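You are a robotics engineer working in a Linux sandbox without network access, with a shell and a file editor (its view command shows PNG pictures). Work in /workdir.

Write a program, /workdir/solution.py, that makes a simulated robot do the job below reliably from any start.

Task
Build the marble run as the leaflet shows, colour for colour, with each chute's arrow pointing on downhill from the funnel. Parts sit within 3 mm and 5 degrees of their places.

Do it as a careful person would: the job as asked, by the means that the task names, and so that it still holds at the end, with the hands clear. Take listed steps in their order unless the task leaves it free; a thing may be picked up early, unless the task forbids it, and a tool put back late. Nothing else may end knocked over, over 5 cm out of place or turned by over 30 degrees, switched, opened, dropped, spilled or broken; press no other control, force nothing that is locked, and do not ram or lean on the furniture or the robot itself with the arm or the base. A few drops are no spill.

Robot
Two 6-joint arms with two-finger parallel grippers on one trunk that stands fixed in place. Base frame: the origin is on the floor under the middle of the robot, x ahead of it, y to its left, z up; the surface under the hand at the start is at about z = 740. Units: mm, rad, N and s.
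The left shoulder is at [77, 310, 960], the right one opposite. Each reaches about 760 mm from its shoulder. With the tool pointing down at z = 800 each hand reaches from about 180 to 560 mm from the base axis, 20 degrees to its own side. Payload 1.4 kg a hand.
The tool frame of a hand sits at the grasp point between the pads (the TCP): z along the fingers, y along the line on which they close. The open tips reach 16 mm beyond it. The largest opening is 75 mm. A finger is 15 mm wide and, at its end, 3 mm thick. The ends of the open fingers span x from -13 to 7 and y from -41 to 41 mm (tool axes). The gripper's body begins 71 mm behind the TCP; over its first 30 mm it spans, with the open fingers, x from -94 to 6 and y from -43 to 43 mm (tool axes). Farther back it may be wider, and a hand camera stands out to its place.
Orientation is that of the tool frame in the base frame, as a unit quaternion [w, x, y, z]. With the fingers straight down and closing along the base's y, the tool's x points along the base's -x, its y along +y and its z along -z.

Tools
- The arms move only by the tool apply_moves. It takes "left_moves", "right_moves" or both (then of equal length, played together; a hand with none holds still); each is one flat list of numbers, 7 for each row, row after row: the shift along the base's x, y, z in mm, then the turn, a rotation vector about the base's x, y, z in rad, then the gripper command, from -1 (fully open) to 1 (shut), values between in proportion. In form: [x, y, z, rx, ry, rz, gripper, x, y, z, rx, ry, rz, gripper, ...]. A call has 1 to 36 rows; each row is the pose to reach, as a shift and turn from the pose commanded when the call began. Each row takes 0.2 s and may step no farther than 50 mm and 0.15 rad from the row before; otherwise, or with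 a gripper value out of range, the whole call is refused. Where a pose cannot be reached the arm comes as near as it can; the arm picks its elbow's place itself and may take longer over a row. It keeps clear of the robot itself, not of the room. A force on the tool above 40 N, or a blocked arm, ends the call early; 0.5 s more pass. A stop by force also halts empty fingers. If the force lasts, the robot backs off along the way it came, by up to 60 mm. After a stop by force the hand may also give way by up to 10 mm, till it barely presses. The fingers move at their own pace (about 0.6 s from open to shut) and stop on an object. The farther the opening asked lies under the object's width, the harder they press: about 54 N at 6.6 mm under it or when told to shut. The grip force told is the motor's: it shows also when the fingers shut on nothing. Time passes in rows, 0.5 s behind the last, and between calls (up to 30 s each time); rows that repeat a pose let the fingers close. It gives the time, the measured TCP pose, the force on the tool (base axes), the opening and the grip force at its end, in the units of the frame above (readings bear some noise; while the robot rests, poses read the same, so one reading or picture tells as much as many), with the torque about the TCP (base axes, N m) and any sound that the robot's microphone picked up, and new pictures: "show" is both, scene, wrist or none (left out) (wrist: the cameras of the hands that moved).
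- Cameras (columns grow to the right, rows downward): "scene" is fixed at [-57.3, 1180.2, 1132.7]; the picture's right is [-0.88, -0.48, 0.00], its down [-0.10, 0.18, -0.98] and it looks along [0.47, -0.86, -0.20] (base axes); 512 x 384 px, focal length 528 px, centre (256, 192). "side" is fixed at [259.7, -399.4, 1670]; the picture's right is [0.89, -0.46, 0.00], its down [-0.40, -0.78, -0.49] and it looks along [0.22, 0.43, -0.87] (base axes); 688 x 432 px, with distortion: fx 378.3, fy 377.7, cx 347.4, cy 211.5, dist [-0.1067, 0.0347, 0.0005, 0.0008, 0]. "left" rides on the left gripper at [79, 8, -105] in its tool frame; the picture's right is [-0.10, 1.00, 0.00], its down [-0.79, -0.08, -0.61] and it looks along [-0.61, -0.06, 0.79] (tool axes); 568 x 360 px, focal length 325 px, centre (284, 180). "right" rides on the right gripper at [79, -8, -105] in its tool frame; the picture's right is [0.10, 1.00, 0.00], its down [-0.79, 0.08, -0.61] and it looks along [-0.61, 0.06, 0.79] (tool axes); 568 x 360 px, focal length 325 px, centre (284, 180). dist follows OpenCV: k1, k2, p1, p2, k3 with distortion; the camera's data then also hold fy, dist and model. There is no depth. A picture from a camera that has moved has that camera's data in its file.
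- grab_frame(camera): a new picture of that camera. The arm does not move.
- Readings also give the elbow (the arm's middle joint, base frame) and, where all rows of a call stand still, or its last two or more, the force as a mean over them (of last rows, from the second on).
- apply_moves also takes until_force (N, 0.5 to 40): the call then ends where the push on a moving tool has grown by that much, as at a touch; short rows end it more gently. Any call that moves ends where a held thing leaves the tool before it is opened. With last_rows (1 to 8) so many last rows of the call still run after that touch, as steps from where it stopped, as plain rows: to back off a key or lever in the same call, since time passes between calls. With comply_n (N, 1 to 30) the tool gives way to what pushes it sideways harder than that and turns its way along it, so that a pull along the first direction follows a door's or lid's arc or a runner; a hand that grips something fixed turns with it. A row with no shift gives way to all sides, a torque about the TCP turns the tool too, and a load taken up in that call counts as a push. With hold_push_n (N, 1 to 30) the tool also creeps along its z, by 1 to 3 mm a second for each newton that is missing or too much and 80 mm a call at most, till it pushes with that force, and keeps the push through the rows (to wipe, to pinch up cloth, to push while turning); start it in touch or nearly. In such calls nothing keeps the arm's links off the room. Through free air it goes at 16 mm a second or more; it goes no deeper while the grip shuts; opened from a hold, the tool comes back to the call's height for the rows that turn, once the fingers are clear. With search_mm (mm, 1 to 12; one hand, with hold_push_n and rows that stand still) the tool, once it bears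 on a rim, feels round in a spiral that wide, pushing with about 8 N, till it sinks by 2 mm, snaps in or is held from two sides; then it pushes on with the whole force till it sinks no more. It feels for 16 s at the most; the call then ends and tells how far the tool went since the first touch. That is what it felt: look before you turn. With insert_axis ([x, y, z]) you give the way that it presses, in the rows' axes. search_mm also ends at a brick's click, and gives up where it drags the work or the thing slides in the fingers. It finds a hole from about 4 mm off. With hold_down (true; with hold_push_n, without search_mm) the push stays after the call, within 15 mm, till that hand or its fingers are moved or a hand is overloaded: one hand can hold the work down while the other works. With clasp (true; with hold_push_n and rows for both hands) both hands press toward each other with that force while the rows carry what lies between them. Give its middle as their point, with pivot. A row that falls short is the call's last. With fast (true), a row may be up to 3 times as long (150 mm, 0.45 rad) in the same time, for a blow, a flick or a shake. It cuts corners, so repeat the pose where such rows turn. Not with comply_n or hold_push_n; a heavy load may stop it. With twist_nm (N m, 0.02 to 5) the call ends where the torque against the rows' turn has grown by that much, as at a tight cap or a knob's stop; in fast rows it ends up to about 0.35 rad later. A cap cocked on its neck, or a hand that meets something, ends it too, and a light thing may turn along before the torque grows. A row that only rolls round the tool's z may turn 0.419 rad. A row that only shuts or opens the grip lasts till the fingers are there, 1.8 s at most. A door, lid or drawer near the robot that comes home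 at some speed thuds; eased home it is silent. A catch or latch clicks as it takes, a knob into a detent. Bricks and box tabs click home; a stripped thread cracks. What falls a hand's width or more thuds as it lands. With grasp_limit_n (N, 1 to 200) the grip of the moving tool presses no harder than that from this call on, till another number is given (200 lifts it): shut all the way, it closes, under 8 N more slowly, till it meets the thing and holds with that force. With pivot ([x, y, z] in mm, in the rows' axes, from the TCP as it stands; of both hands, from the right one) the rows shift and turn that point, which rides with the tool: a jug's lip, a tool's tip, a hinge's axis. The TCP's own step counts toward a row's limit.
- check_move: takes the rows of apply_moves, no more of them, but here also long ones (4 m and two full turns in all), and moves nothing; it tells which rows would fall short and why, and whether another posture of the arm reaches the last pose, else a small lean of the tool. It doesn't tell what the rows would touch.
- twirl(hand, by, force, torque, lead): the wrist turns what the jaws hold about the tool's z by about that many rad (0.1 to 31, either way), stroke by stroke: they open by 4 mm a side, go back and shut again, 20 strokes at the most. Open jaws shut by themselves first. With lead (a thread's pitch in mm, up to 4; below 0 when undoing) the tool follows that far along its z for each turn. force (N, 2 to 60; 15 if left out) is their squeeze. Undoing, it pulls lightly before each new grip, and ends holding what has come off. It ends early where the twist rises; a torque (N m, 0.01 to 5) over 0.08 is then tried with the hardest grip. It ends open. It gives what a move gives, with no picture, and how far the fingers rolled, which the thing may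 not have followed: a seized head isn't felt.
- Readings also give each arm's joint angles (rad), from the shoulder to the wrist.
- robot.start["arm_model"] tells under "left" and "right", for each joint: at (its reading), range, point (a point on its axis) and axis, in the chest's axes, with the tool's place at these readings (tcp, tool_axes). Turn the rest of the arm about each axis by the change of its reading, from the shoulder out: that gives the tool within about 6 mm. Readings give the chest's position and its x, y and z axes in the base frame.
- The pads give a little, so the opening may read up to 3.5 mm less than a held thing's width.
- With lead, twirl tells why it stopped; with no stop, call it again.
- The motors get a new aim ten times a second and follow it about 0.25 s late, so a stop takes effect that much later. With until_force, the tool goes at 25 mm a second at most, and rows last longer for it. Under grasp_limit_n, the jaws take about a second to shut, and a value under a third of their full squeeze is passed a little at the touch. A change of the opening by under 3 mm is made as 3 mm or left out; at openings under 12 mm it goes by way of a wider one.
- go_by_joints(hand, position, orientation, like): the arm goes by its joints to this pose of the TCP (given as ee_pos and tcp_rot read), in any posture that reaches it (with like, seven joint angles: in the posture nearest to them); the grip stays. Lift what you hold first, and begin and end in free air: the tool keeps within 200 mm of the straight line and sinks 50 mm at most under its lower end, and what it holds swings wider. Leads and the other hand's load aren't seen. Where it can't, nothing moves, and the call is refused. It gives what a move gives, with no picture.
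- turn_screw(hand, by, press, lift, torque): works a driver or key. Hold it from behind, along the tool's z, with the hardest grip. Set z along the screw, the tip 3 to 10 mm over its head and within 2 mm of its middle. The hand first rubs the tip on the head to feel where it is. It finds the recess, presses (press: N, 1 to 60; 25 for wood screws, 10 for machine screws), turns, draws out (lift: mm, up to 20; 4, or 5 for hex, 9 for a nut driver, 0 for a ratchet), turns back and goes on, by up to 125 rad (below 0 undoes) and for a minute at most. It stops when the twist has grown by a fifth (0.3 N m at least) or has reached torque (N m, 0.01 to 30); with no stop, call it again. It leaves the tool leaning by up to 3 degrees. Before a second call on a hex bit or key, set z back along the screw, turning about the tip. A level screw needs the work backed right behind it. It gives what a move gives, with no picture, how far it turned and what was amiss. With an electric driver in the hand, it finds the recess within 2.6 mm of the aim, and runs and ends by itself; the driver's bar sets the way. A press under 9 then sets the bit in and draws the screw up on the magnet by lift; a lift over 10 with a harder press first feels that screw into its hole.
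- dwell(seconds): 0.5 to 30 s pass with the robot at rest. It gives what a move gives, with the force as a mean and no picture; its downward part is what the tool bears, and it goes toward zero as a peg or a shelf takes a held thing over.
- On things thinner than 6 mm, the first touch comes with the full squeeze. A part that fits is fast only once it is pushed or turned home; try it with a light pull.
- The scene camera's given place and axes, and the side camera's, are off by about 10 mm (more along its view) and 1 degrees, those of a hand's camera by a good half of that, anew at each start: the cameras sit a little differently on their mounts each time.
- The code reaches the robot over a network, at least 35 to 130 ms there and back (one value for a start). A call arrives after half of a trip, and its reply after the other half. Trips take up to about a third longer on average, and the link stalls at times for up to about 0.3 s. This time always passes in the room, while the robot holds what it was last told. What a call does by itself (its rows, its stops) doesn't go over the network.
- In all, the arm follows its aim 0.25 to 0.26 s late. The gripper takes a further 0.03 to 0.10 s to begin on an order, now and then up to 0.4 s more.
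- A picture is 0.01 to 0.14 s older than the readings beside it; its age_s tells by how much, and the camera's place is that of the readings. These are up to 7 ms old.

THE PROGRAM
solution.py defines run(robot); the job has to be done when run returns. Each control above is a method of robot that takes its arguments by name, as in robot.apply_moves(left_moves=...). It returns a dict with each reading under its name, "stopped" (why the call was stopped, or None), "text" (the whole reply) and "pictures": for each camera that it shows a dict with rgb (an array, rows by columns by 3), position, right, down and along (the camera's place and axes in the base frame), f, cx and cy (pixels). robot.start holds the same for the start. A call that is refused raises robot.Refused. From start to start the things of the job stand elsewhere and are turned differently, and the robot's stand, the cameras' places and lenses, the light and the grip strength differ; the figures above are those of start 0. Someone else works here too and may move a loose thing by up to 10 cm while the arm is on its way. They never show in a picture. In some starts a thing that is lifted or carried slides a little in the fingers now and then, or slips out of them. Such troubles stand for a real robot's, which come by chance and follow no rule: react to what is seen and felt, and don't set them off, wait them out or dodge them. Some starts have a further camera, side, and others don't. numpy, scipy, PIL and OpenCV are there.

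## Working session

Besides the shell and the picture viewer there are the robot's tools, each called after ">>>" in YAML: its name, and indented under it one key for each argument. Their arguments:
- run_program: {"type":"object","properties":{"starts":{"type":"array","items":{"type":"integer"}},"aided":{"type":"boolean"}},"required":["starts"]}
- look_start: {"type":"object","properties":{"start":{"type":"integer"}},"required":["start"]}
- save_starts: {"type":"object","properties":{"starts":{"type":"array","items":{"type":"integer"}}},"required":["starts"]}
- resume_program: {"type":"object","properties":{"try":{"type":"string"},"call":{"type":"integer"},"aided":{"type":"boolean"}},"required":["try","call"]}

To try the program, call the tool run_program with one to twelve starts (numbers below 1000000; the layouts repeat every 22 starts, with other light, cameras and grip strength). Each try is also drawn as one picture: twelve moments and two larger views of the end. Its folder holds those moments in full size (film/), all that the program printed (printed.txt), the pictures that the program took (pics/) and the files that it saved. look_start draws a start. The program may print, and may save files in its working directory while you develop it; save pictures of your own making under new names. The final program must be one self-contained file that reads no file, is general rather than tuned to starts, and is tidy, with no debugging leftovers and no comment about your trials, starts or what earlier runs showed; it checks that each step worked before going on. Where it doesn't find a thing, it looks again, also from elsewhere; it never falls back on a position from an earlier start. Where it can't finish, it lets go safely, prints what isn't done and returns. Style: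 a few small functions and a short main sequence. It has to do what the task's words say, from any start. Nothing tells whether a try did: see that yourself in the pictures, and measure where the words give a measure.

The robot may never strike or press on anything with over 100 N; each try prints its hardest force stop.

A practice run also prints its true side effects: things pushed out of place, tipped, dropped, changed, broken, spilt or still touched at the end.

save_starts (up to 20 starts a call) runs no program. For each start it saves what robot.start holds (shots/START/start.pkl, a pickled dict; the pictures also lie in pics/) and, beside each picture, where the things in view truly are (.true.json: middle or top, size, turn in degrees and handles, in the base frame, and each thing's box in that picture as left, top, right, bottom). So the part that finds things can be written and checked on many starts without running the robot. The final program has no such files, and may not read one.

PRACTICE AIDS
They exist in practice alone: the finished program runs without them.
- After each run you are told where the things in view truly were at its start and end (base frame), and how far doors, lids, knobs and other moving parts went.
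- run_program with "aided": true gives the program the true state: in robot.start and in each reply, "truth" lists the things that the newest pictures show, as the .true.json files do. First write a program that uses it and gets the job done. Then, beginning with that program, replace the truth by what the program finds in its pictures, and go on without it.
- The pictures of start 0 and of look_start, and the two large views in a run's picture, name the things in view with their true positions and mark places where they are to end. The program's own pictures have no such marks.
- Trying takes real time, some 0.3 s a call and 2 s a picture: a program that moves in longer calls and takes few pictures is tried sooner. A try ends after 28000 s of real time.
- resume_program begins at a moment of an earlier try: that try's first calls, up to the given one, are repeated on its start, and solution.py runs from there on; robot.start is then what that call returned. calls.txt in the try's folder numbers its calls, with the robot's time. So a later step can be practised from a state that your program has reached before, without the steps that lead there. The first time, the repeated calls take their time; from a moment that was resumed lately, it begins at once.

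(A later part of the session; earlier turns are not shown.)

```bash
cd /workdir; wc -l src/*.py; cat src/a_geometry.py
```

```text
  317 src/a_geometry.py
  695 src/b_vision.py
  376 src/c_planning.py
  201 src/d_arm.py
  326 src/e_main.py
 1915 total
"""Builds the marble run of the leaflet with two arms and their hand cameras.

Units are mm and rad. A pose is a 4 x 4 matrix; most geometry also takes stacks of poses.
"""
from collections import Counter, namedtuple
from contextlib import suppress
from functools import lru_cache
from itertools import product, tee

import cv2
import numpy as np
from scipy.linalg import block_diag
from scipy.optimize import least_squares
from scipy.spatial.transform import Rotation

TABLE = 740.0
SOCKETS = {"red": (-55, 55), "blue": (55, 55), "yellow": (55, -55), "green": (-55, -55)}
FIRST_FOOT, STOREY, SPIGOT = 20.0, 48.0, 10.0

# A place of the leaflet: the part, the towers it stands in (a chute's arrow points from the
# first to the second) and its storey.
Place = namedtuple("Place", "colour kind towers storey")
LEAFLET = [
    [Place(colour, "column", (colour,), 0) for colour in ("red", "blue", "yellow", "green")],
    [Place("blue", "column", ("blue",), 1), Place("red", "column", ("red",), 1)],
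    [Place("teal", "chute", ("yellow", "green"), 1)],
    [Place("red", "column", ("red",), 2)],
    [Place("purple", "chute", ("blue", "yellow"), 2)],
    [Place("orange", "chute", ("red", "blue"), 3)],
    [Place("pink", "turret", ("blue",), 4), Place("pink", "turret", ("green",), 2),
     Place("pink", "turret", ("yellow",), 3), Place("yellow", "funnel", ("red",), 4)],
]
PLACES = [place for step in LEAFLET for place in step]


# ---------------------------------------------------------------- poses

X, Y, Z = 0, 1, 2


def shift(offset):
    offset = np.asarray(offset, float)
    pose = np.tile(np.eye(4), offset.shape[:-1] + (1, 1))
    pose[..., :3, 3] = offset
    return pose


def turn(axis, angle):
    pose = np.tile(np.eye(4), np.shape(angle) + (1, 1))
    i, j = (axis + 1) % 3, (axis + 2) % 3
    pose[..., i, i] = pose[..., j, j] = np.cos(angle)
    pose[..., j, i], pose[..., i, j] = np.sin(angle), -np.sin(angle)
    return pose


def twist(motion):
    """The pose for a shift and a rotation vector."""
    pose = shift(motion[:3])
    pose[:3, :3] = Rotation.from_rotvec(motion[3:6]).as_matrix()
    return pose


def difference(goal, pose):
    """The shift and the rotation vector from pose to goal, in the outer frame's axes."""
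    turned = Rotation.from_matrix(goal[:3, :3] @ pose[:3, :3].T)
    return np.r_[goal[:3, 3] - pose[:3, 3], turned.as_rotvec()]


def near(pose, other, distance, angle):
    change = difference(pose, other)
    return norm(change[:3]) < distance and norm(change[3:]) < angle


def moved(pose, points):
    return np.asarray(points) @ np.swapaxes(pose[..., :3, :3], -1, -2) + pose[..., None, :3, 3]


def raised(pose, height):
    return shift((0, 0, height)) @ pose


def aim(heading, pitch):
    """The tool pointing down, then leaning forward by pitch, its jaws closing level."""
    return turn(Z, heading) @ turn(Y, np.pi - pitch)


def unit(vector):
    return vector / norm(vector)


inverse, norm = np.linalg.inv, np.linalg.norm


# ---------------------------------------------------------------- the arm

SIDES = {"left": 1, "right": -1}
LINKS = [((0, 0, 0), Z), ((20, 0, 0), Y), ((0, 0, 264), Y), ((245, 0, 60), Y),
         ((0, 0, -74.3), X), ((0, 0, 0), Z)]
FLANGE = turn(Y, np.pi) @ shift((44, 0, 166))
UPPER_ARM, FOREARM, ELBOW_BEND, LEAST_BEND = 264.0, np.hypot(245, 60), np.arctan2(245, 60), 0.12
LIMITS = np.array([[-2.4, -1.5, LEAST_BEND - ELBOW_BEND, -3.08, -1.5, -2.03],
                   [2.4, 2.0, 1.45, -0.05, 1.5, 2.03]])


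def shoulder(side):
    return np.array([60.0, 300.0 * SIDES[side], 960.0])


def joint_frames(side, q):
    """The poses of the six joints and of the tool."""
    frames = [shift(shoulder(side))]
    for i, (offset, axis) in enumerate(LINKS):
        frames.append(frames[-1] @ shift(offset) @ turn(axis, q[..., i]))
    return frames[1:] + [frames[-1] @ FLANGE]


def tool_pose(side, q):
    return joint_frames(side, q)[-1]


def jacobian(side, q, point):
    """How a point riding with the tool shifts and turns with each joint."""
    frames = joint_frames(side, q)
    axes = np.array([frame[:3, axis] for frame, (_, axis) in zip(frames, LINKS)])
    levers = point - np.array([frame[:3, 3] for frame in frames[:6]])
    return np.vstack([np.cross(axes, levers).T, axes.T])


def solve_joints(side, pose, least_bend=LEAST_BEND):
    """The joint angles for a pose, with the elbow all but straight where it is out of reach."""
    wrist = pose @ inverse(FLANGE)
    x, y, z = np.moveaxis(wrist[..., :3, 3] - shoulder(side), -1, 0)
    heading = np.arctan2(y, x)
    m = turn(Z, -heading) @ wrist
    lean = np.arctan2(m[..., 0, 2], m[..., 2, 2])
    out, up = np.hypot(x, y) - 20 + 74.3 * np.sin(lean), z + 74.3 * np.cos(lean)
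    cosine = (out ** 2 + up ** 2 - UPPER_ARM ** 2 - FOREARM ** 2) / (2 * UPPER_ARM * FOREARM)
    bend = np.maximum(np.arccos(np.clip(cosine, -1, 1)), least_bend)
    lift = np.arctan2(out, up) - np.arctan2(FOREARM * np.sin(bend),
                                            UPPER_ARM + FOREARM * np.cos(bend))
    elbow = bend - ELBOW_BEND
    return np.stack([heading, lift, elbow, lean - lift - elbow,
                     -np.arcsin(np.clip(m[..., 1, 2], -1, 1)),
                     np.arctan2(m[..., 1, 0], m[..., 1, 1])], -1)


def bend_of(q):
    return q[..., 2] + ELBOW_BEND


def leeway(q):
    """How far the joints are from the nearest of their limits."""
    return np.minimum(q - LIMITS[0], LIMITS[1] - q).min(-1)


# The outline of a finger in the tool frame, with y counted from its pad.
FINGER = np.array([[-48.3, 1.8, -33.6], [-6.4, -0.3, 13.7], [4.7, 0.2, 15.4], [5.5, 2.4, 15.2],
                   [5.7, 7.3, -12.3], [5.8, 23.7, -51.8]])


def nominal_mount(side):
    """The hand camera in the tool frame: x right, y down, z along its view."""
    s = SIDES[side]
    axes = [[-0.1 * s, 0.995, 0], [-0.787, -0.08 * s, -0.611], [-0.608, -0.0615 * s, 0.791]]
    pose = shift((79, 7.8 * s, -104.7))
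    pose[:3, :3] = Rotation.from_matrix(np.transpose(axes)).as_matrix()
    return pose


def both_fingers(points, gap):
    points = points + (0, gap / 2, 0)
    return np.vstack([points, points * (1, -1, 1)])


def along(corners, counts):
    """Points spread over the sides of a chain of corners."""
    corners = np.asarray(corners, float)
    return np.vstack([a + (np.arange(n)[:, None] + 0.5) / max(n, 1) * (b - a)
                      for a, b, n in zip(corners, corners[1:], counts)])


def grid(*ranges):
    return np.stack(np.meshgrid(*ranges, indexing="ij"), -1).reshape(-1, len(ranges)).astype(float)


def hand_points(mount, gap):
    """Points on the outside of the fingers, gripper, camera and wrist, in the tool frame."""
    finger = np.vstack([FINGER[1:], along(FINGER, (5, 0, 0, 2, 3)),
                        [(-6, 2.5, 13), (-18, 5, -3), (-30, 9, -18), (-48, 12, -34),
                         (-66, 14, -56), (-28, 20, -52)]])
    body = grid((-94, -69, -44, -19, 6), (-43, -22, 0, 22, 43), (-66,))
    sides = grid((-94, -44, 6), (-45, 0, 45), (-101, -140))
    wrist = grid((-125, -85, -5), (-38, 0, 38), (-150, -200))
    camera = moved(mount, grid((-13, 0, 13), (-13, 13), (-27, -14, -1)))
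    stalk = along([(6, 0, -116), camera.mean(0)], (4,)) + (0, 0, 4)
    return np.vstack([both_fingers(finger, gap), body, sides, wrist, camera, stalk])


def forearm_points(side, q):
    """Points on the lower side of the forearm and of the wrist's motors."""
    frames = joint_frames(side, q)
    return np.concatenate([moved(frames[2], grid((80, 130, 180, 230, 280), (-35, 0, 35), (22,))),
                           moved(frames[3], grid((-40, 40), (-40, 0, 40), (-40, -100)))], -2)


# ---------------------------------------------------------------- the parts

RING = np.linspace(0, 2 * np.pi, 48, endpoint=False)
TUBE, PLUG = 17.6, 14.3


def lathe(profile, x=0, y=0):
    return np.vstack([np.c_[x + r * np.cos(RING), y + r * np.sin(RING), np.full(len(RING), z)]
                      for r, z in profile])


def stem(top, x=0):
    return [lathe([(PLUG, 0), (PLUG, SPIGOT)], x), lathe([(TUBE, SPIGOT), (TUBE, top)], x)]


def trough(start, end):
    return np.array([(x, y, z - 0.131 * x) for x in (start, end) for y in (-12.5, 12.5)
                     for z in (19.2, 32.8)])


# The convex pieces of each kind of part; z runs up from its foot, a chute's arrow along x.
SHAPES = {
    "column": stem(58),
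    "turret": stem(22) + [lathe([(21.9, 22), (21.9, 30.3), (2.1, 55.8)])],
    "funnel": stem(34) + [lathe([(TUBE, 34), (39.5, 50), (39.5, 57.6)])],
    "chute": stem(58, -55) + stem(58, 55) + [trough(-42, 0), trough(0, 42)],
}
PLATE = moved(turn(Z, np.arange(4) * np.pi / 2), np.vstack(
    [lathe([(18, 0), (18, 14.5)], 76.3, 76.3)[np.tile(RING < 1.6, 2)],
     grid((94.3,), np.linspace(-70, 70, 15), (0, 14.5))])).reshape(-1, 3)
FEET = {kind: np.array([(-55.0, 0, 0), (55.0, 0, 0)] if kind == "chute" else [(0.0, 0, 0)])
        for kind in SHAPES}

# Each kind as short upright drums (x, y, z, radius, half height), for keeping clear of it.
DRUMS = {
    "column": [(0, 0, z, TUBE, 7) for z in (7, 22, 37, 51)],
    "turret": [(0, 0, 9, TUBE, 9), (0, 0, 26, 22, 5), (0, 0, 36, 17, 5), (0, 0, 48, 9, 8)],
    "funnel": [(0, 0, 9, TUBE, 9), (0, 0, 27, TUBE, 9), (0, 0, 41, 30, 5), (0, 0, 52, 39.5, 6)],
    "chute": [(x, 0, z, TUBE, 7) for x in (-55, 55) for z in (7, 22, 37, 51)]
             + [(x, 0, 26 - 0.131 * x, 13.5, 7) for x in range(-33, 34, 11)],
    "base": [(x, y, 2, 25, 2) for x, y in grid(*[np.linspace(-70, 70, 6)] * 2)]
            + [(0.97 * x, 0.97 * y, 7, 7, 7.5) for x, y, z in PLATE if z == 0]
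            + [(x, y, 15, TUBE, 15) for x, y in SOCKETS.values()],
}


def seat(place):
    """The pose of a place in the frame of the base."""
    first, last = np.array(SOCKETS[place.towers[0]]), np.array(SOCKETS[place.towers[-1]])
    x, y = last - first
    return shift((*(first + last) / 2, FIRST_FOOT + STOREY * place.storey)) @ turn(Z, np.arctan2(y, x))


def coloured_pieces(colour, kind):
    if kind != "base":
        return [(colour, piece) for piece in SHAPES[kind]]
    sockets = [(name, lathe(profile, *at)) for name, at in SOCKETS.items()
               for profile in ([(22.3, 3.4), (TUBE, 7.5)], [(TUBE, 7.5), (TUBE, 29.8)])]
    return [("pale", PLATE)] + sockets


def turned_like(kind, pose, model):
    """Of the poses in which a part looks and fits the same, the one turned most like the model."""
    m = pose[:3, :3].T @ model[:3, :3]
    return pose if kind == "chute" else pose @ turn(Z, np.arctan2(m[1, 0] - m[0, 1], m[0, 0] + m[1, 1]))


def upright(pose):
    return pose[Z, Z] > 0.95


def on_table(kind, pose):
    """The pose shifted up or down till the part touches the table."""
    points = PLATE if kind == "base" else np.vstack(SHAPES[kind])
    return raised(pose, TABLE - moved(pose, points)[:, Z].min())


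class Thing:
    """A part or the base. Its pose is kept in the frame of what carries it: the table (None),
    the base or an arm."""

    def __init__(self, colour, kind, pose):
        self.colour, self.kind, self.local = colour, kind, pose
        self.pieces = coloured_pieces(colour, kind)
        self.carrier = self.place = self.held = self.hold = None
        self.rim = TABLE
        self.change, self.seen, self.arrow = np.zeros(6), 0, 0.0

    @property
    def pose(self):
        return self.local if self.carrier is None else self.carrier.pose @ self.local

    def visible_pieces(self):
        """The pieces, placed, without the spigots that are sunk below the rim they go into."""
        pieces = [(colour, moved(self.pose, piece)) for colour, piece in self.pieces]
        return [(colour, points) for colour, points in pieces if points[:, Z].mean() > self.rim]

    def motion(self):
        """The twist about the origin that each element of a correction gives the thing."""
        motion = np.eye(6)
        motion[:3, 3:] = np.cross(self.pose[:3, 3], np.eye(3)).T
        return motion

    def correct(self, change):
        """Shifts the thing and turns it about its foot, in the base frame's axes."""
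        to_own = self.pose[:3, :3].T
        self.local = self.local @ twist(np.r_[to_own @ change[:3], to_own @ change[3:]])

    def __str__(self):
        return f"{self.colour} {self.kind}"
```

```bash
cd /workdir; cat src/b_vision.py | head -420
```

```text
# ---------------------------------------------------------------- pictures

# For each colour, rows of weights on a pixel's log(rgb + 0.05), rgb and 1: the best row wins.
COLOURS = {
    "red": [(7, -7.8, -11.3, 31.9, -55.3, 56.1, -33.2)],
    "orange": [(18.1, 10.4, -36.2, -33.7, -61.3, 133.1, -29.3),
               (-2.9, 10.1, -24.7, 39.8, -27.9, 27.1, -46.9)],
    "yellow": [(4.2, 28.2, -51.1, -51.7, -43.3, 157, -51.1),
               (-5.4, 34.8, -35.6, -34.3, 24.8, 30.1, -20.7)],
    "green": [(-11.1, 44.3, -32.3, -75.9, -0.5, 82.6, 4)],
    "teal": [(-19.7, 31.5, -11.5, -74.7, 0.2, 72.7, 7.9)],
    "blue": [(-12.7, 11.8, 3.3, -47.7, -71, 113.6, 13.5)],
    "purple": [(4.7, -4.3, -1.9, -38.1, -90.6, 134.8, 2.5)],
    "pink": [(7, -0.7, -10.2, 4.9, -106.4, 118.1, -8.5),
             (-10.5, 40.8, -38.4, 10.9, -149, 173.5, -22.7)],
    "pale": [(0.4, 15.5, -14.7, -54.7, -32.7, 93.3, 9.9),
             (-1.1, 17.3, -19.9, -25, -48.8, 87, -9.1)],
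    "table": [(3.6, 21.1, -25.4, -43.8, -55.7, 89.9, 4.9),
              (-0.7, 17.1, -19.8, -26.2, -48.2, 86.3, -8.4),
              (1.5, 13.3, -4.9, -12, -31.7, 2.2, 25.9),
              (0, 0, 0, 0, 0, 0, 0)],
}
SHADE = {name: i for i, name in enumerate(COLOURS)}
DARK = 0.13
FOCAL, NEAREST, CENTRE, SIZE = 324.8, 8.0, np.array([283.5, 179.5]), np.array([568, 360])

# A piece of a thing as drawn, points on its visible outline, and how well it shows in a picture.
Patch = namedtuple("Patch", "distance thing shade pixels points")
Outline = namedtuple("Outline", "points pixels normals shades")
Match = namedtuple("Match", "area share fill bare edges support")


def to_pixels(points):
    return CENTRE + FOCAL * points[..., :2] / np.maximum(points[..., 2:], 1)


def sample(image, pixels, outside=None):
    border = cv2.BORDER_REPLICATE if outside is None else cv2.BORDER_CONSTANT
    return cv2.remap(image, pixels.astype(np.float32), None, cv2.INTER_LINEAR,
                     borderMode=border, borderValue=outside or 0)


def across(image, pixels, normals, steps):
    return sample(image, pixels[:, None] + steps[:, None] * normals[:, None])


def classify(rgb):
    """For each colour, a map of how likely the pixels are to have it."""
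    soft = cv2.GaussianBlur(rgb, (0, 0), 0.7).reshape(-1, 3).T
    features = np.vstack([np.log(soft + 0.05), soft, np.ones_like(soft[:1])])
    scores = [np.float32(rows) @ features for rows in COLOURS.values()]
    highest = np.vstack(scores).max(0)
    odds = np.array([np.exp(np.maximum(score - highest, -30)).sum(0) for score in scores])
    return (odds / odds.sum(0)).reshape(-1, *rgb.shape[:2])


def finger_edges(mount, gap):
    """Points on the fingers' outlines, and their normals in the picture."""
    counts = (24, 3, 2, 10, 18) if gap > 20 else (0, 0, 2, 10, 18)
    points = along(FINGER, counts)
    ahead = points + 0.01 * np.repeat(np.diff(FINGER, axis=0), counts, 0)
    points, ahead = both_fingers(points, gap), both_fingers(ahead, gap)
    tangents = to_pixels(moved(inverse(mount), ahead)) - to_pixels(moved(inverse(mount), points))
    return points, tangents[:, ::-1] * (1, -1) / norm(tangents, axis=1)[:, None]


def contrast(slopes, pixels, normals):
    return norm(sum(sample(slopes[i], pixels) * normals[..., i, None] for i in (X, Y)), axis=-1)


def find_mount(side, shots):
    """Where the hand camera really sits, from the fingers in pictures at several openings."""
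    nominal, slopes = nominal_mount(side), []
    for gap, rgb in shots:
        soft = cv2.GaussianBlur(np.sqrt(rgb.astype(np.float32) / 255), (0, 0), 1.0)
        slopes.append((gap, (cv2.Sobel(soft, -1, 1, 0) / 8, cv2.Sobel(soft, -1, 0, 1) / 8)))

    def best_shift(depth):
        shifts, score = grid(np.arange(-14, 14.1, 0.7), np.arange(-14, 14.1, 0.7), (depth,)), 0
        for gap, slope in slopes:
            points, normals = finger_edges(nominal, gap)
            edge = contrast(slope, to_pixels(moved(inverse(nominal), points) - shifts[:, None]), normals)
            score = score + (edge / (edge + 0.02)).mean(1)
        return score.max(), tuple(shifts[score.argmax()])

    def misfit(change):
        errors = [((to_pixels(moved(inverse(nominal @ twist(change)), points)) - pixels) * normals).sum(1)
                  * weights for points, pixels, normals, weights in found]
        errors = 2 * np.concatenate(errors)
        return np.r_[np.sign(errors) * np.sqrt(np.log1p(errors ** 2)) / 2, change / np.repeat((6, 0.01), 3)]

    change = np.r_[max(best_shift(depth) for depth in range(-20, 21, 2))[1], 0, 0, 0]
    for reach in (4, 2.5, 2.5):
        mount, steps, found = nominal @ twist(change), np.arange(-reach, reach + 0.1, 0.25), []
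        for gap, slope in slopes:
            points, normals = finger_edges(mount, gap)
            pixels = to_pixels(moved(inverse(mount), points))
            edge = contrast(slope, pixels[:, None] + steps[:, None] * normals[:, None], normals[:, None])
            peak = edge.max(1)
            ridge = np.maximum(edge - 0.7 * peak[:, None], 1e-9)
            offsets = ridge @ steps / ridge.sum(1)
            found.append((points, pixels + offsets[:, None] * normals, normals, peak / (peak + 0.02)))
        change = least_squares(misfit, change, x_scale=np.repeat((1, 0.005), 3), max_nfev=15).x
    return nominal @ twist(change)


def finger_mask(mount, gap):
    mask = np.zeros(SIZE[::-1], np.uint8)
    fingers = both_fingers(np.vstack([FINGER, [(5.8, 23.7, -64), (-70, 2, -64)]]), gap)
    rail = np.array([(9, -70, -62), (9, 70, -62), (-60, 70, -66), (-60, -70, -66.0)])
    for corners in np.split(fingers, 2) + [rail]:
        cv2.fillPoly(mask, [np.rint(to_pixels(moved(inverse(mount), corners))).astype(np.int32)], 1)
    return cv2.dilate(mask, np.ones((7, 7), np.uint8)) > 0


class View:
    """A picture of a hand camera, and the comparison of things with it."""

    def __init__(self, arm, rgb):
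        self.arm, rgb = arm, rgb.astype(np.float32) / 255
        self.light, self.shades = rgb ** 2.2, classify(rgb)
        self.hidden = finger_mask(arm.mount, arm.gap)
        self.dark = np.float32((cv2.blur(rgb, (3, 3)).max(2) < DARK) & ~self.hidden)
        self.patches = self.labels = None

    @property
    def camera(self):
        return self.arm.pose @ self.arm.mount

    def draw(self, things):
        """Paints the things' pieces from back to front; labels tells the piece at each pixel."""
        to_camera, self.patches = inverse(self.camera), []
        for thing in things:
            for colour, points in thing.visible_pieces():
                seen = moved(to_camera, points)
                pixels = CENTRE + FOCAL * seen[:, :2] / np.maximum(seen[:, 2:], NEAREST)
                if seen[:, Z].max() > NEAREST and (pixels.max(0) > 0).all() and (pixels.min(0) < SIZE).all():
                    hull = cv2.convexHull(pixels.astype(np.float32), returnPoints=False)[:, 0]
                    distance = np.inf if colour == "pale" else norm(seen.mean(0))
                    self.patches.append(Patch(distance, thing, SHADE[colour], pixels[hull], points[hull]))
        self.patches.sort(key=lambda patch: -patch.distance)
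        self.labels = np.full(SIZE[::-1], -1, np.int16)
        for label, patch in enumerate(self.patches):
            cv2.fillConvexPoly(self.labels, np.rint(patch.pixels * 16).astype(np.int32), label, shift=4)
        self.painted = np.array([patch.shade for patch in self.patches] + [-1])

    def owned(self, things):
        return np.array([patch.thing in things for patch in self.patches] + [False])

    def outline(self, thing):
        """Where the drawn thing borders on something farther back of another colour."""
        rows = [np.zeros((0, 6))]
        for label in np.flatnonzero(self.owned([thing])):
            patch = self.patches[label]
            sides = np.roll(patch.pixels, -1, 0) - patch.pixels
            lengths = np.maximum(norm(sides, axis=1), 1e-6)
            ends = np.cumsum(lengths)
            steps = np.arange(0, ends[-1] - 1e-3, max(8 if patch.shade == SHADE["pale"] else 3, ends[-1] / 500))
            i = np.searchsorted(ends, steps, "right")
            back = ((ends[i] - steps) / lengths[i])[:, None]
            points = patch.points[i] * back + np.roll(patch.points, -1, 0)[i] * (1 - back)
            rows.append(np.c_[points, sides[i, ::-1] * (1, -1) / lengths[i, None], np.full(len(i), label)])
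        rows = np.vstack(rows)
        seen = moved(inverse(self.camera), rows[:, :3])
        pixels = to_pixels(seen)
        inside = ((pixels > 5) & (pixels < SIZE - 6)).all(1) & (seen[:, Z] > 5 * NEAREST)
        pixels, normals, label = pixels[inside], rows[inside, 3:5], rows[inside, 5].astype(int)
        inner, edge, outer = (tuple(np.rint(pixels + step * normals).astype(int).T[::-1]) for step in (-1.5, 0, 2.5))
        inner, outer, shades = self.labels[inner], self.labels[outer], self.painted[label]
        keep = (self.owned([thing])[inner] & (self.painted[inner] == shades) & (outer < label)
                & (self.painted[outer] != shades) & ~self.hidden[edge])
        outline = Outline(rows[inside, :3][keep], pixels[keep], normals[keep], shades[keep])
        if thing.kind in ("column", "chute"):
            for top in moved(thing.pose, FEET[thing.kind] + (0, 0, STOREY + SPIGOT)):
                self.leave_out_opening(outline, top, thing.pose[:3, Z])
        return outline

    def leave_out_opening(self, outline, top, axis):
        """Moves the outline to the near rim of a tube whose opening is seen flat and dark."""
        offsets, sight = outline.points - top, unit(top - self.camera[:3, 3])
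        rim = (offsets @ axis > -0.1) & (norm(offsets, axis=1) < TUBE + 1)
        if rim.any() and -0.3 < sight @ axis < 0:
            away = unit(sight - (sight @ axis) * axis)
            points = outline.points[rim] - 2 * np.outer(np.maximum(offsets[rim] @ away, 0), away)
            pixels = to_pixels(moved(inverse(self.camera), points))
            opening = across(self.dark, pixels, outline.pixels[rim] - pixels, np.linspace(0, 2, 9))
            if opening.mean() > 0.15:
                outline.points[rim], outline.pixels[rim] = points, pixels

    def edges(self, outline, reach):
        """How far outside each outline point its colour really ends, and whether it does."""
        if not len(outline.pixels):
            return np.zeros(0), np.zeros(0, bool)
        steps, width = np.arange(-reach - 3, reach + 3.1, 0.5), 6
        shade = np.zeros((len(outline.pixels), len(steps) + 1), np.float32)
        for index in np.unique(outline.shades):
            own = outline.shades == index
            shade[own, 1:] = across(self.shades[index], outline.pixels[own], outline.normals[own], steps)
        sums, i = np.cumsum(shade, 1), np.arange(width, len(steps) - width)
        drops = (sums[:, i] - sums[:, i - width] - sums[:, i + width + 1] + sums[:, i + 1]) / width
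        best = np.argmax(drops * (1 - 0.3 * (steps[i] / reach) ** 2), 1)
        rough, fine = steps[i][best], np.arange(-2.5, 2.6, 0.25)
        light = across(self.light, outline.pixels + rough[:, None] * outline.normals, outline.normals, fine)
        light = light - light[:, -2:].mean(1, keepdims=True)
        step = light[:, :2].mean(1, keepdims=True)
        share = np.clip((light * step).sum(2) / ((step * step).sum(2) + 1e-8), 0, 1)
        offsets = rough - 2.5 + 0.25 * (share.sum(1) - share[:, [0, -1]].mean(1))
        return offsets, drops[np.arange(len(best)), best] > 0.4

    def sensitivity(self, outline):
        """How far each outline point moves outward in the picture with a twist of its thing."""
        camera = self.camera
        seen = moved(inverse(camera), outline.points)
        slope = np.c_[outline.normals, -(outline.normals * seen[:, :2]).sum(1) / seen[:, Z]]
        slope = (slope * FOCAL / seen[:, 2:]) @ camera[:3, :3].T
        return np.c_[slope, np.cross(outline.points, slope)]

    def biases(self, outline):
        """How far, in pixels, blur may shift a whole outline, and shade its top and its bottom."""
        camera = self.camera
        upward = outline.normals @ camera[Z, :2]
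        scale = FOCAL / norm(outline.points - camera[:3, 3], axis=1)
        return np.c_[np.full(len(scale), 0.2), 0.5 * scale * np.maximum(upward, 0),
                     0.35 * scale * np.maximum(-upward, 0)]

    def best_shift(self, things, radius):
        """The shift in pixels that brings the drawn things best onto their colours."""
        coloured = self.owned(things) & (self.painted != SHADE["pale"])
        pixels = np.argwhere(coloured[self.labels] & ~self.hidden)
        pixels = pixels[::len(pixels) // 500 + 1]
        shades = self.painted[self.labels[tuple(pixels.T)]]
        shifts = grid(*[np.arange(-radius, radius + 1, 3)] * 2)
        scores = -0.1 * (len(pixels) + 1) * (norm(shifts, axis=1) / radius) ** 2
        for index in np.unique(shades):
            image = np.where(self.hidden, np.float32(0.5), self.shades[index])
            scores += sample(image, pixels[shades == index, ::-1] + shifts[:, None], 0.5).sum(1)
        return shifts[scores.argmax()]

    def match(self, thing):
        """How much of the drawn thing is visible, has its colour, is bare and has its edges."""
        visible = self.owned([thing])[self.labels] & ~self.hidden
        rows, columns = np.nonzero(visible & (self.dark < 1))
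        own = self.shades[self.painted[self.labels[rows, columns]], rows, columns]
        bare = self.shades[SHADE["table"], rows, columns]
        if thing.kind != "base":
            bare = bare + self.shades[SHADE["pale"], rows, columns]
        outline = self.outline(thing)
        offsets, found = self.edges(outline, 4)
        found &= abs(offsets) < 1.2 + 0.5 * FOCAL / norm(outline.points - self.camera[:3, 3], axis=1)
        area, edges = len(rows), len(found)
        share = self.votes(np.float32(visible), thing.pose[None], core_points(thing.kind))[0]
        return Match(area, share, own.sum() / max(area, 1), bare.sum() / max(area, 1), edges,
                     found.sum() / max(edges, 1))

    def unexplained(self, colour):
        """A map with 1 where the colour shows but isn't drawn, 0 where it may be covered, else -1."""
        painted = self.painted[self.labels]
        drawn = cv2.dilate(np.uint8(painted == SHADE[colour]), np.ones((7, 7), np.uint8)) > 0
        free = np.uint8((self.shades[SHADE[colour]] > 0.5) & ~drawn & ~self.hidden)
        free = cv2.morphologyEx(free, cv2.MORPH_OPEN, np.ones((3, 3), np.uint8)) > 0
        covered = self.hidden | drawn | ((painted >= 0) & (painted != SHADE["pale"]))
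        return np.select([free, covered], [1, 0], -1).astype(np.float32)

    def votes(self, image, poses, points):
        """The mean of a map over the points, for each pose."""
        seen = moved((inverse(self.camera) @ poses).astype(np.float32), np.float32(points))
        return np.concatenate([sample(image, to_pixels(some), 0.0).mean(1)
                               for some in np.array_split(seen, len(seen) // 30000 + 1)])

    def on_level(self, pixel, height):
        """Where the line of sight through a pixel meets a level plane, if it does."""
        camera = self.camera
        ray = camera[:3, :3] @ np.r_[(pixel - CENTRE) / FOCAL, 1]
        return camera[:3, 3] + ray * (height - camera[Z, 3]) / ray[Z] if ray[Z] < -0.08 else None


# ---------------------------------------------------------------- the world

STOCK = Counter(place[:2] for place in PLACES)
# How far, in pixels, edges are sought in the rounds of a fit, and how much blur swells an outline.
ROUGH_TO_FINE, SWELL = (14, 9, 5, 3, 2), 0.17

# The attitudes in which each kind can lie on the table when it isn't upright.
FALLEN = {
    "column": [turn(Y, np.pi / 2), turn(Y, np.pi)],
    "turret": [turn(Y, 1.24), turn(Y, np.pi / 2), turn(Y, 2.23)],
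    "funnel": [turn(Y, 1.1), turn(Y, np.pi)],
    "chute": [turn(Y, np.pi / 2) @ turn(Z, side * np.pi / 2) for side in (1, -1)] + [turn(Y, np.pi)],
}


def spread(level, height, tilt, yaw):
    """The covariance of a thing's pose."""
    return np.diag(np.square([level, level, height, tilt, tilt, yaw]))


RESTING, SEATED = spread(20, 0.4, 0.004, 0.3), spread(0.6, 0.3, 0.004, 0.005)
RELEASED, ANYHOW = spread(0.8, 3, 0.03, 0.01), spread(15, 15, 0.3, 0.3)


def in_fingers(thing, swing=0.0):
    """The covariance of a held part's pose: it may shift a little and turn about the pads."""
    axes, contact = thing.carrier.pose[:3, :3], (thing.carrier.pose - thing.pose)[:3, 3]
    turns = {"funnel": (0.06, 0.03, 0.06), "chute": (0.04, 0.03, 0.04)}.get(thing.kind, (0.025, 0.008, 0.025))
    modes = [(*way, 0, 0, 0) for way in 1.5 * np.eye(3)]
    modes += [(*np.cross(contact, axis), *axis) for axis in (axes * np.add(turns, (0, swing, 0))).T]
    return np.transpose(modes) @ modes


def slipped_poses(thing):
    """Poses that a held part may have slid or turned into."""
    pose, hand = thing.pose, thing.carrier.pose
    poses = [hand @ turn(Y, swing) @ thing.local for swing in (0, -0.2, 0.2, -0.4, 0.4)]
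    if thing.kind == "chute":
        tube = shift((np.copysign(55, inverse(thing.local)[X, 3]), 0, 0))
        poses += [pose @ tube @ turn(Z, yaw) @ inverse(tube) for yaw in (-0.15, 0.15)]
    return poses + [raised(pose, -8)]


def lying(pose):
    return abs(pose[Z, Z]) < 0.9


def lookalike_poses(thing):
    """Poses in which a part that has tumbled would look much the same."""
    pose, axis = thing.pose, Z if lying(thing.pose) else X
    middle = shift(moved(pose, [(0, 0, 29)])[0]) @ turn(Z, np.arctan2(pose[Y, axis], pose[X, axis]))
    return [on_table(thing.kind, middle @ turn(Z, yaw) @ attitude @ shift((0, 0, -29)))
            for attitude in [np.eye(4)] + FALLEN[thing.kind] if lying(attitude) == lying(pose)
            for yaw in (0, np.pi)]


def carriers(member):
    return [] if member is None else [member] + carriers(member.carrier)


def fit(view, scene, subjects, members, prior, reaches, shifts=None):
    """Moves the members (arms and things) so that the subjects' outlines meet their edges in the
    picture: an iterated Kalman update. Returns the members' new covariance."""
    for reach in reaches:
        view.draw(scene)
        motions, terms = [member.motion() for member in members], []
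        for thing in subjects:
            outline, chain = view.outline(thing), carriers(thing)
            if shifts:
                offsets = outline.normals @ shifts[thing]
                found = np.ones(len(offsets), bool)
            else:
                offsets, found = view.edges(outline, reach)
            if found.sum() > 4:
                link = np.hstack([motion * ((member in chain) - (member is view.arm))
                                  for member, motion in zip(members, motions)])
                terms.append((link, view.sensitivity(outline)[found], offsets[found] - SWELL,
                              view.biases(outline)[found]))
        change = np.concatenate([member.change for member in members])
        step, noise = 0 * change, reach / 4
        for _ in range(3):
            information, pull = 0 * prior, 0 * change
            for link, rows, offsets, biases in terms:
                weights = 1 / (3 * (noise ** 2 + (offsets - rows @ (link @ step)) ** 2))[:, None]
                share = np.linalg.solve(biases.T @ (weights * biases) + np.eye(3), biases.T @ (weights * rows))
                weighted = weights * (rows - biases @ share)
                information += link.T @ (weighted.T @ rows) @ link
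                pull += link.T @ (weighted.T @ offsets)
            posterior = np.linalg.solve(np.eye(len(step)) + prior @ information, prior)
            step = posterior @ (pull + information @ change) - change
        for member, share in zip(members, np.split(step, np.cumsum([len(m.change) for m in members]))):
            member.correct(share)
            member.change = member.change + share
    return (posterior + posterior.T) / 2


def judged(match):
    return match.area > 150 and match.edges > 12


def shows(match, support=0.5):
    return judged(match) and match.fill > 0.6 and match.support > support


class World:
    """All that is known: the arms' errors and the things' poses, with their joint covariance."""

    def __init__(self, arms):
        self.arms, self.things, self.base, self.pictures, self.dropped = arms, [], None, 0, set()
        self.covariance = block_diag(*[arm.first_spread() for arm in arms])

    def span(self, member):
        members = self.arms + self.things
        start = sum(len(other.change) for other in members[:members.index(member)])
        return slice(start, start + len(member.change))

    def loosen(self, member, covariance):
        self.covariance[self.span(member), self.span(member)] += covariance

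    def put(self, thing, pose, covariance, carrier=None):
        """Starts the estimate of a thing afresh."""
        if thing not in self.things:
            self.things.append(thing)
            self.covariance = np.pad(self.covariance, (0, 6))
        thing.carrier, thing.change = carrier, np.zeros(6)
        thing.local = thing.held = pose if carrier is None else inverse(carrier.pose) @ pose
        self.covariance[self.span(thing)] = self.covariance[:, self.span(thing)] = 0
        self.loosen(thing, covariance)

    def take(self, part, arm, hold, grip):
        """The fingers have closed on a part and have pushed this point of it to their middle."""
        aside = moved(inverse(arm.pose) @ part.pose, [grip])[0, Y]
        part.place, part.hold, part.rim, part.seen = None, hold, TABLE, -1
        self.put(part, shift(-aside * arm.pose[:3, Y]) @ part.pose, ANYHOW, arm)

    def let_go(self, part, place):
        pose = part.pose
        if place:
            self.put(part, turned_like(part.kind, self.goal(place), pose), RELEASED)
        elif upright(pose):
            yaw = np.arctan2(pose[Y, X], pose[X, X])
            self.put(part, shift((*pose[:2, 3], TABLE)) @ turn(Z, yaw), RESTING / 25)
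        else:
            self.put(part, on_table(part.kind, pose), RELEASED + RESTING / 25)
```

```bash
cd /workdir; sed -n 420,700p src/b_vision.py
```

```text
            self.put(part, on_table(part.kind, pose), RELEASED + RESTING / 25)

    def goal(self, place):
        """Where a part is to sit: on its place, as far off it as what it stands in is."""
        pose, offsets = self.base.pose @ seat(place), []
        for foot in moved(pose, FEET[place.kind]):
            below = [top - foot for thing in self.things if thing.place is not None
                     for top in moved(thing.pose, FEET[thing.kind] + (0, 0, STOREY))]
            offsets.append(next((offset for offset in below if norm(offset) < 5), np.zeros(3)))
        return shift(np.mean(offsets, 0)) @ pose

    def empty_places(self, colour, kind):
        return [place for place in PLACES if place[:2] == (colour, kind) and not self.seated(place)]

    def adopt(self, view):
        """Counts the parts that are seen to sit in a place as built in."""
        for part in self.loose():
            for place in self.empty_places(part.colour, part.kind):
                goal = turned_like(part.kind, self.goal(place), part.pose)
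                if part.seen == self.pictures and near(part.pose, goal, 16, 0.3):
                    part.rim = goal[Z, 3] + SPIGOT
                    pose, match = self.refit(view, part, goal, RELEASED)
                    if match.support > view.match(part).support - 0.1 and in_place(pose, goal, part.kind):
                        self.put(part, pose, SEATED, self.base)
                        part.place = place

    def forget(self, thing):
        for axis in (0, 1):
            self.covariance = np.delete(self.covariance, self.span(thing), axis)
        self.things.remove(thing)
        if thing.carrier is not None:
            self.dropped.add((thing.colour, thing.kind))

    def tumbled(self, thing):
        """Whether a loose part lies, or may have come down the wrong way up."""
        return thing in self.loose() and (not upright(thing.pose) or (thing.colour, thing.kind) in self.dropped)

    def parts(self, colour, kind):
        return [thing for thing in self.things if (thing.colour, thing.kind) == (colour, kind)]

    def loose(self):
        return [thing for thing in self.things if thing.carrier is None and thing is not self.base]

    def complete(self):
        return self.base is not None and len(self.things) > sum(STOCK.values())

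    def seated(self, place):
        return next((thing for thing in self.things if thing.place == place), None)

    def update(self, view):
        """Brings all estimates in line with a new picture."""
        self.pictures += 1
        self.age(view.arm)
        posterior = self.track(view, 30 if view.arm.located else 72)
        if self.find_base(view):
            posterior = self.track(view, 12)
        if self.base is not None and view.arm.located and self.recheck(view) | self.discover(view):
            posterior = self.fit_all(view, ROUGH_TO_FINE[2:])
        self.covariance = posterior
        self.check_arrows(view)
        self.adopt(view)

    def age(self, arm):
        """Allows for what may have changed since the last picture."""
        self.loosen(arm, arm.drift())
        for member in self.arms + self.things:
            member.change = 0 * member.change
        for thing in self.things:
            if thing.place is not None:
                self.put(thing, self.base.pose @ seat(thing.place), SEATED, self.base)
            elif thing.carrier is None:
                self.loosen(thing, spread(0.4, 0, 0, 0.004))
            else:
                self.put(thing, thing.carrier.pose @ thing.held, in_fingers(thing), thing.carrier)

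    def fit_all(self, view, reaches, shifts=None):
        return fit(view, self.things, self.things, self.arms + self.things, self.covariance, reaches, shifts)

    def track(self, view, radius):
        view.draw(self.things)
        standing = [thing for thing in self.things if thing.carrier is not view.arm]
        offset = view.best_shift(standing, radius)
        self.fit_all(view, (8,), {thing: offset * (thing in standing) for thing in self.things})
        return self.fit_all(view, ((20,) if radius > 40 else ()) + ROUGH_TO_FINE)

    def refit(self, view, thing, pose, covariance):
        """Fits one thing alone, from a guess. Returns its pose and match, and leaves it as it was."""
        before = thing.local, thing.change
        thing.local = pose if thing.carrier is None else inverse(thing.carrier.pose) @ pose
        thing.change = np.zeros(6)
        scene = self.things + [thing] * (thing not in self.things)
        fit(view, scene, [thing], [thing], covariance, ROUGH_TO_FINE)
        view.draw(scene)
        result = thing.pose, view.match(thing)
        thing.local, thing.change = before
        view.draw(self.things)
        return result

    def find_base(self, view):
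        """Searches the whole table for the base, unless it is where it was thought to be."""
        if self.base is not None:
            view.draw(self.things)
            match = view.match(self.base)
            view.arm.located |= shows(match)
            if shows(match, 0.35) or (view.arm.located and (match.area < 4000 or match.edges < 40)):
                return False
        base, arm = self.base or Thing("white", "base", np.eye(4)), view.arm
        poses = (shift(grid(np.arange(400, 800, 12), np.arange(-300, 300, 12), (TABLE,)))[:, None]
                 @ turn(Z, np.radians(np.arange(0, 360, 10)))).reshape(-1, 4, 4)
        maps = np.where(view.hidden, 0, 2 * view.shades - 1).astype(np.float32)
        marks = [(SHADE[name], lathe([(11, 20)], *at)[::12]) for name, at in SOCKETS.items()]
        marks.append((SHADE["pale"], grid((-80, 0, 80), (-80, 0, 80), (6,))))
        options, wrist = [], arm.first_spread()[3 + WRIST] / JOINT_ERROR[WRIST] ** 2
        for lean in (0,) if arm.located else (-0.1, -0.05, 0, 0.05, 0.1):
            arm.correct(lean * wrist)
            votes = sum(view.votes(maps[shade], poses, points) for shade, points in marks)
            arm.correct(-lean * wrist)
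            options.append((votes.max(), lean, votes.argmax()))
        votes, lean, best = max(options)
        if votes < 2:
            return False
        arm.correct(lean * wrist)
        arm.change = arm.change + lean * wrist
        self.base, arm.located = base, True
        self.put(base, poses[best], RESTING)
        return True

    def recheck(self, view):
        """Follows the parts that aren't where they were thought to be, or gives them up."""
        view.draw(self.things)
        changed = False
        for thing, match in [(thing, view.match(thing)) for thing in self.things]:
            if thing.carrier is view.arm:
                changed |= self.follow_load(view, thing, match)
            elif self.tumbled(thing) and judged(match) and self.follow_fallen(view, thing, match):
                changed = True
            elif shows(match, 0.4 if match.fill > 0.85 else 0.5):
                thing.seen = self.pictures
            elif judged(match) and thing is not self.base:
                changed |= self.follow(view, thing, match)
        return changed

    def follow_load(self, view, part, match):
        """Takes the way a part sits in the fingers anew when it is first seen there or has slid."""
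        pose, covariance = part.pose, 9 * in_fingers(part, 0.03)
        if match.support < 0.85 and pose[Z, 3] > part.rim - 5:
            fits = [self.refit(view, part, guess, covariance) for guess in slipped_poses(part)]
            gain, pose = max(((better.support - match.support - 0.4 * norm(difference(pose, part.pose)[3:]), pose)
                              for pose, better in fits if better.edges > 0.6 * match.edges),
                             key=lambda entry: entry[0], default=(0, pose))
            if gain > 0.1:
                self.put(part, pose, in_fingers(part), view.arm)
                return True
        if part.seen < 0:
            part.held = part.local
        part.seen = self.pictures
        return False

    def follow_fallen(self, view, part, match):
        """Takes another way for a fallen part to lie if that fits the picture clearly better."""
        fits = [self.refit(view, part, guess, RESTING) for guess in lookalike_poses(part)]
        pose, better = max(fits, key=lambda fit: fit[1].support * fit[1].fill * shows(fit[1]))
        if not shows(better, max(0.6, match.support + 0.08)) or better.edges < 0.7 * match.edges:
            return False
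        self.put(part, pose, RESTING)
        part.seen = self.pictures
        return True

    def follow(self, view, thing, match):
        resting = thing.carrier is None and (thing.pose[Z, Z] > 0.99 or not upright(thing.pose))
        for covariance in [RESTING] * int(resting) + [ANYHOW] * int(match.share > 0.4 and match.edges > 40):
            pose, better = self.refit(view, thing, thing.pose, covariance)
            if shows(better, max(0.65, match.support + 0.3)) and better.edges > 0.6 * match.edges:
                if thing.place is not None and not in_place(pose, self.goal(thing.place), thing.kind):
                    thing.place, thing.carrier, thing.rim = None, None, TABLE
                self.put(thing, pose, covariance, thing.carrier)
                thing.seen = self.pictures
                return True
        gone = match.bare > 0.45 and match.fill < 0.3 and match.share > 0.15
        wrong = match.share > 0.6 and match.fill < 0.8 and match.support < 0.3
        if gone or (wrong and thing.carrier is None):
            self.forget(thing)
            return True
        return False

    def discover(self, view):
        """Looks for parts in the patches of colour that no known thing accounts for."""
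        changed = False
        view.draw(self.things)
        for colour in sorted({colour for colour, _ in STOCK}):
            image = view.unexplained(colour)
            _, blobs, stats, middles = cv2.connectedComponentsWithStats(np.uint8(image > 0))
            for blob in 1 + np.argsort(-stats[1:, cv2.CC_STAT_AREA])[:5]:
                spot, area = view.on_level(middles[blob], TABLE + 28), (image[blobs == blob] > 0).sum()
                if spot is None or norm(spot[:2]) > 900:
                    continue
                if area * (norm(spot - view.camera[:3, 3]) / FOCAL) ** 2 > 600 and area > 120:
                    changed |= self.identify(view, colour, image, spot)
                    view.draw(self.things)
                    image = view.unexplained(colour)
        return changed

    def identify(self, view, colour, image, spot):
        kinds = [kind for shade, kind in STOCK if shade == colour]
        missing = [kind for kind in kinds if len(self.parts(colour, kind)) < STOCK[colour, kind]]
        standing = ((kind, pose) for kind in kinds for pose in guesses(view, kind, np.eye(4), image, spot))
        built_in = ((kind, self.goal(place)) for kind in missing for place in self.empty_places(colour, kind)
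                    if view.votes(image, self.goal(place)[None], core_points(kind))[0] > 0.3)
        fallen, leaning = tee((kind, pose) for kind in missing for attitude in FALLEN[kind]
                              for pose in guesses(view, kind, attitude, image, spot))
        for choices, covariance in ((standing, RESTING), (built_in, ANYHOW / 25), (fallen, RESTING),
                                    (leaning, ANYHOW / 9)):
            found = []
            for kind, guess in choices:
                thing = Thing(colour, kind, np.eye(4))
                pose, match = self.refit(view, thing, guess, covariance)
                if shows(match, 0.6 if kind in missing else 0.75) and match.edges > 20:
                    found.append((match.support ** 2 * match.fill * match.edges ** 0.5, thing, pose, match))
            if found:
                _, thing, pose, match = max(found, key=lambda entry: entry[0])
                clear = match.share > (0.65 if upright(pose) else 0.85)
                return clear and self.admit(thing, pose, covariance, thing.kind in missing)
        return False

    def admit(self, thing, pose, covariance, missing):
        """Takes in a new part, in place of the one longest unseen if its stock is complete."""
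        if not missing:
            stale = [other for other in self.parts(thing.colour, thing.kind)
                     if other in self.loose() and other.seen < self.pictures]
            if not stale:
                return False
            self.forget(min(stale, key=lambda other: other.seen))
        self.put(thing, pose, covariance)
        thing.seen = self.pictures
        return True

    def check_arrows(self, view):
        """Gathers evidence on which way the troughs of the loose chutes slope."""
        chutes = [thing for thing in self.loose() if thing.kind == "chute" and thing.pose[Z, Z] > 0.9]
        for sign in (1, -1):
            view.draw(self.things)
            for chute in chutes:
                match = view.match(chute)
                chute.arrow += sign * match.support * match.edges
            for chute in chutes:
                chute.local = chute.local @ turn(Z, np.pi)
        for chute in chutes:
            if chute.arrow < 0:
                chute.arrow = -chute.arrow
                self.put(chute, chute.pose @ turn(Z, np.pi), RESTING)


@lru_cache(None)
def core_points(kind):
    return np.vstack([lathe([(0.8 * r, z)], x, y)[::8] for x, y, z, r, _ in DRUMS[kind]])


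def guesses(view, kind, attitude, image, spot):
    """The likeliest poses near a spot for a part in this attitude, either way round."""
    symmetric = kind != "chute" and abs(attitude[Z, Z]) > 0.99
    yaws = np.radians(np.arange(0, 1 if symmetric else 360, 10))
    centred = on_table(kind, attitude @ shift((0, 0, -29)))
    offsets = np.arange(-60, 61, 4 if symmetric else 6)
    poses = shift(grid(offsets + spot[X], offsets + spot[Y], (0,)))[:, None] @ turn(Z, yaws) @ centred
    votes = view.votes(image, poses.reshape(-1, 4, 4), core_points(kind)).reshape(poses.shape[:2])
    best, yaw = np.unravel_index(votes.argmax(), votes.shape)
    if votes.max() < 0.45:
        return []
    return [poses[best, yaw]] + ([] if symmetric else [poses[best, (yaw + 18) % 36]])


def in_place(pose, goal, kind):
    """Whether a part at this pose has gone all the way down into its place."""
    off = moved(inverse(goal) @ pose, FEET[kind]) - FEET[kind]
    return (-6 < off[:, Z].min() and off[:, Z].max() < 2.4 and norm(off[:, :2], axis=1).max() < 5
            and pose[Z, Z] > np.cos(0.06))
```

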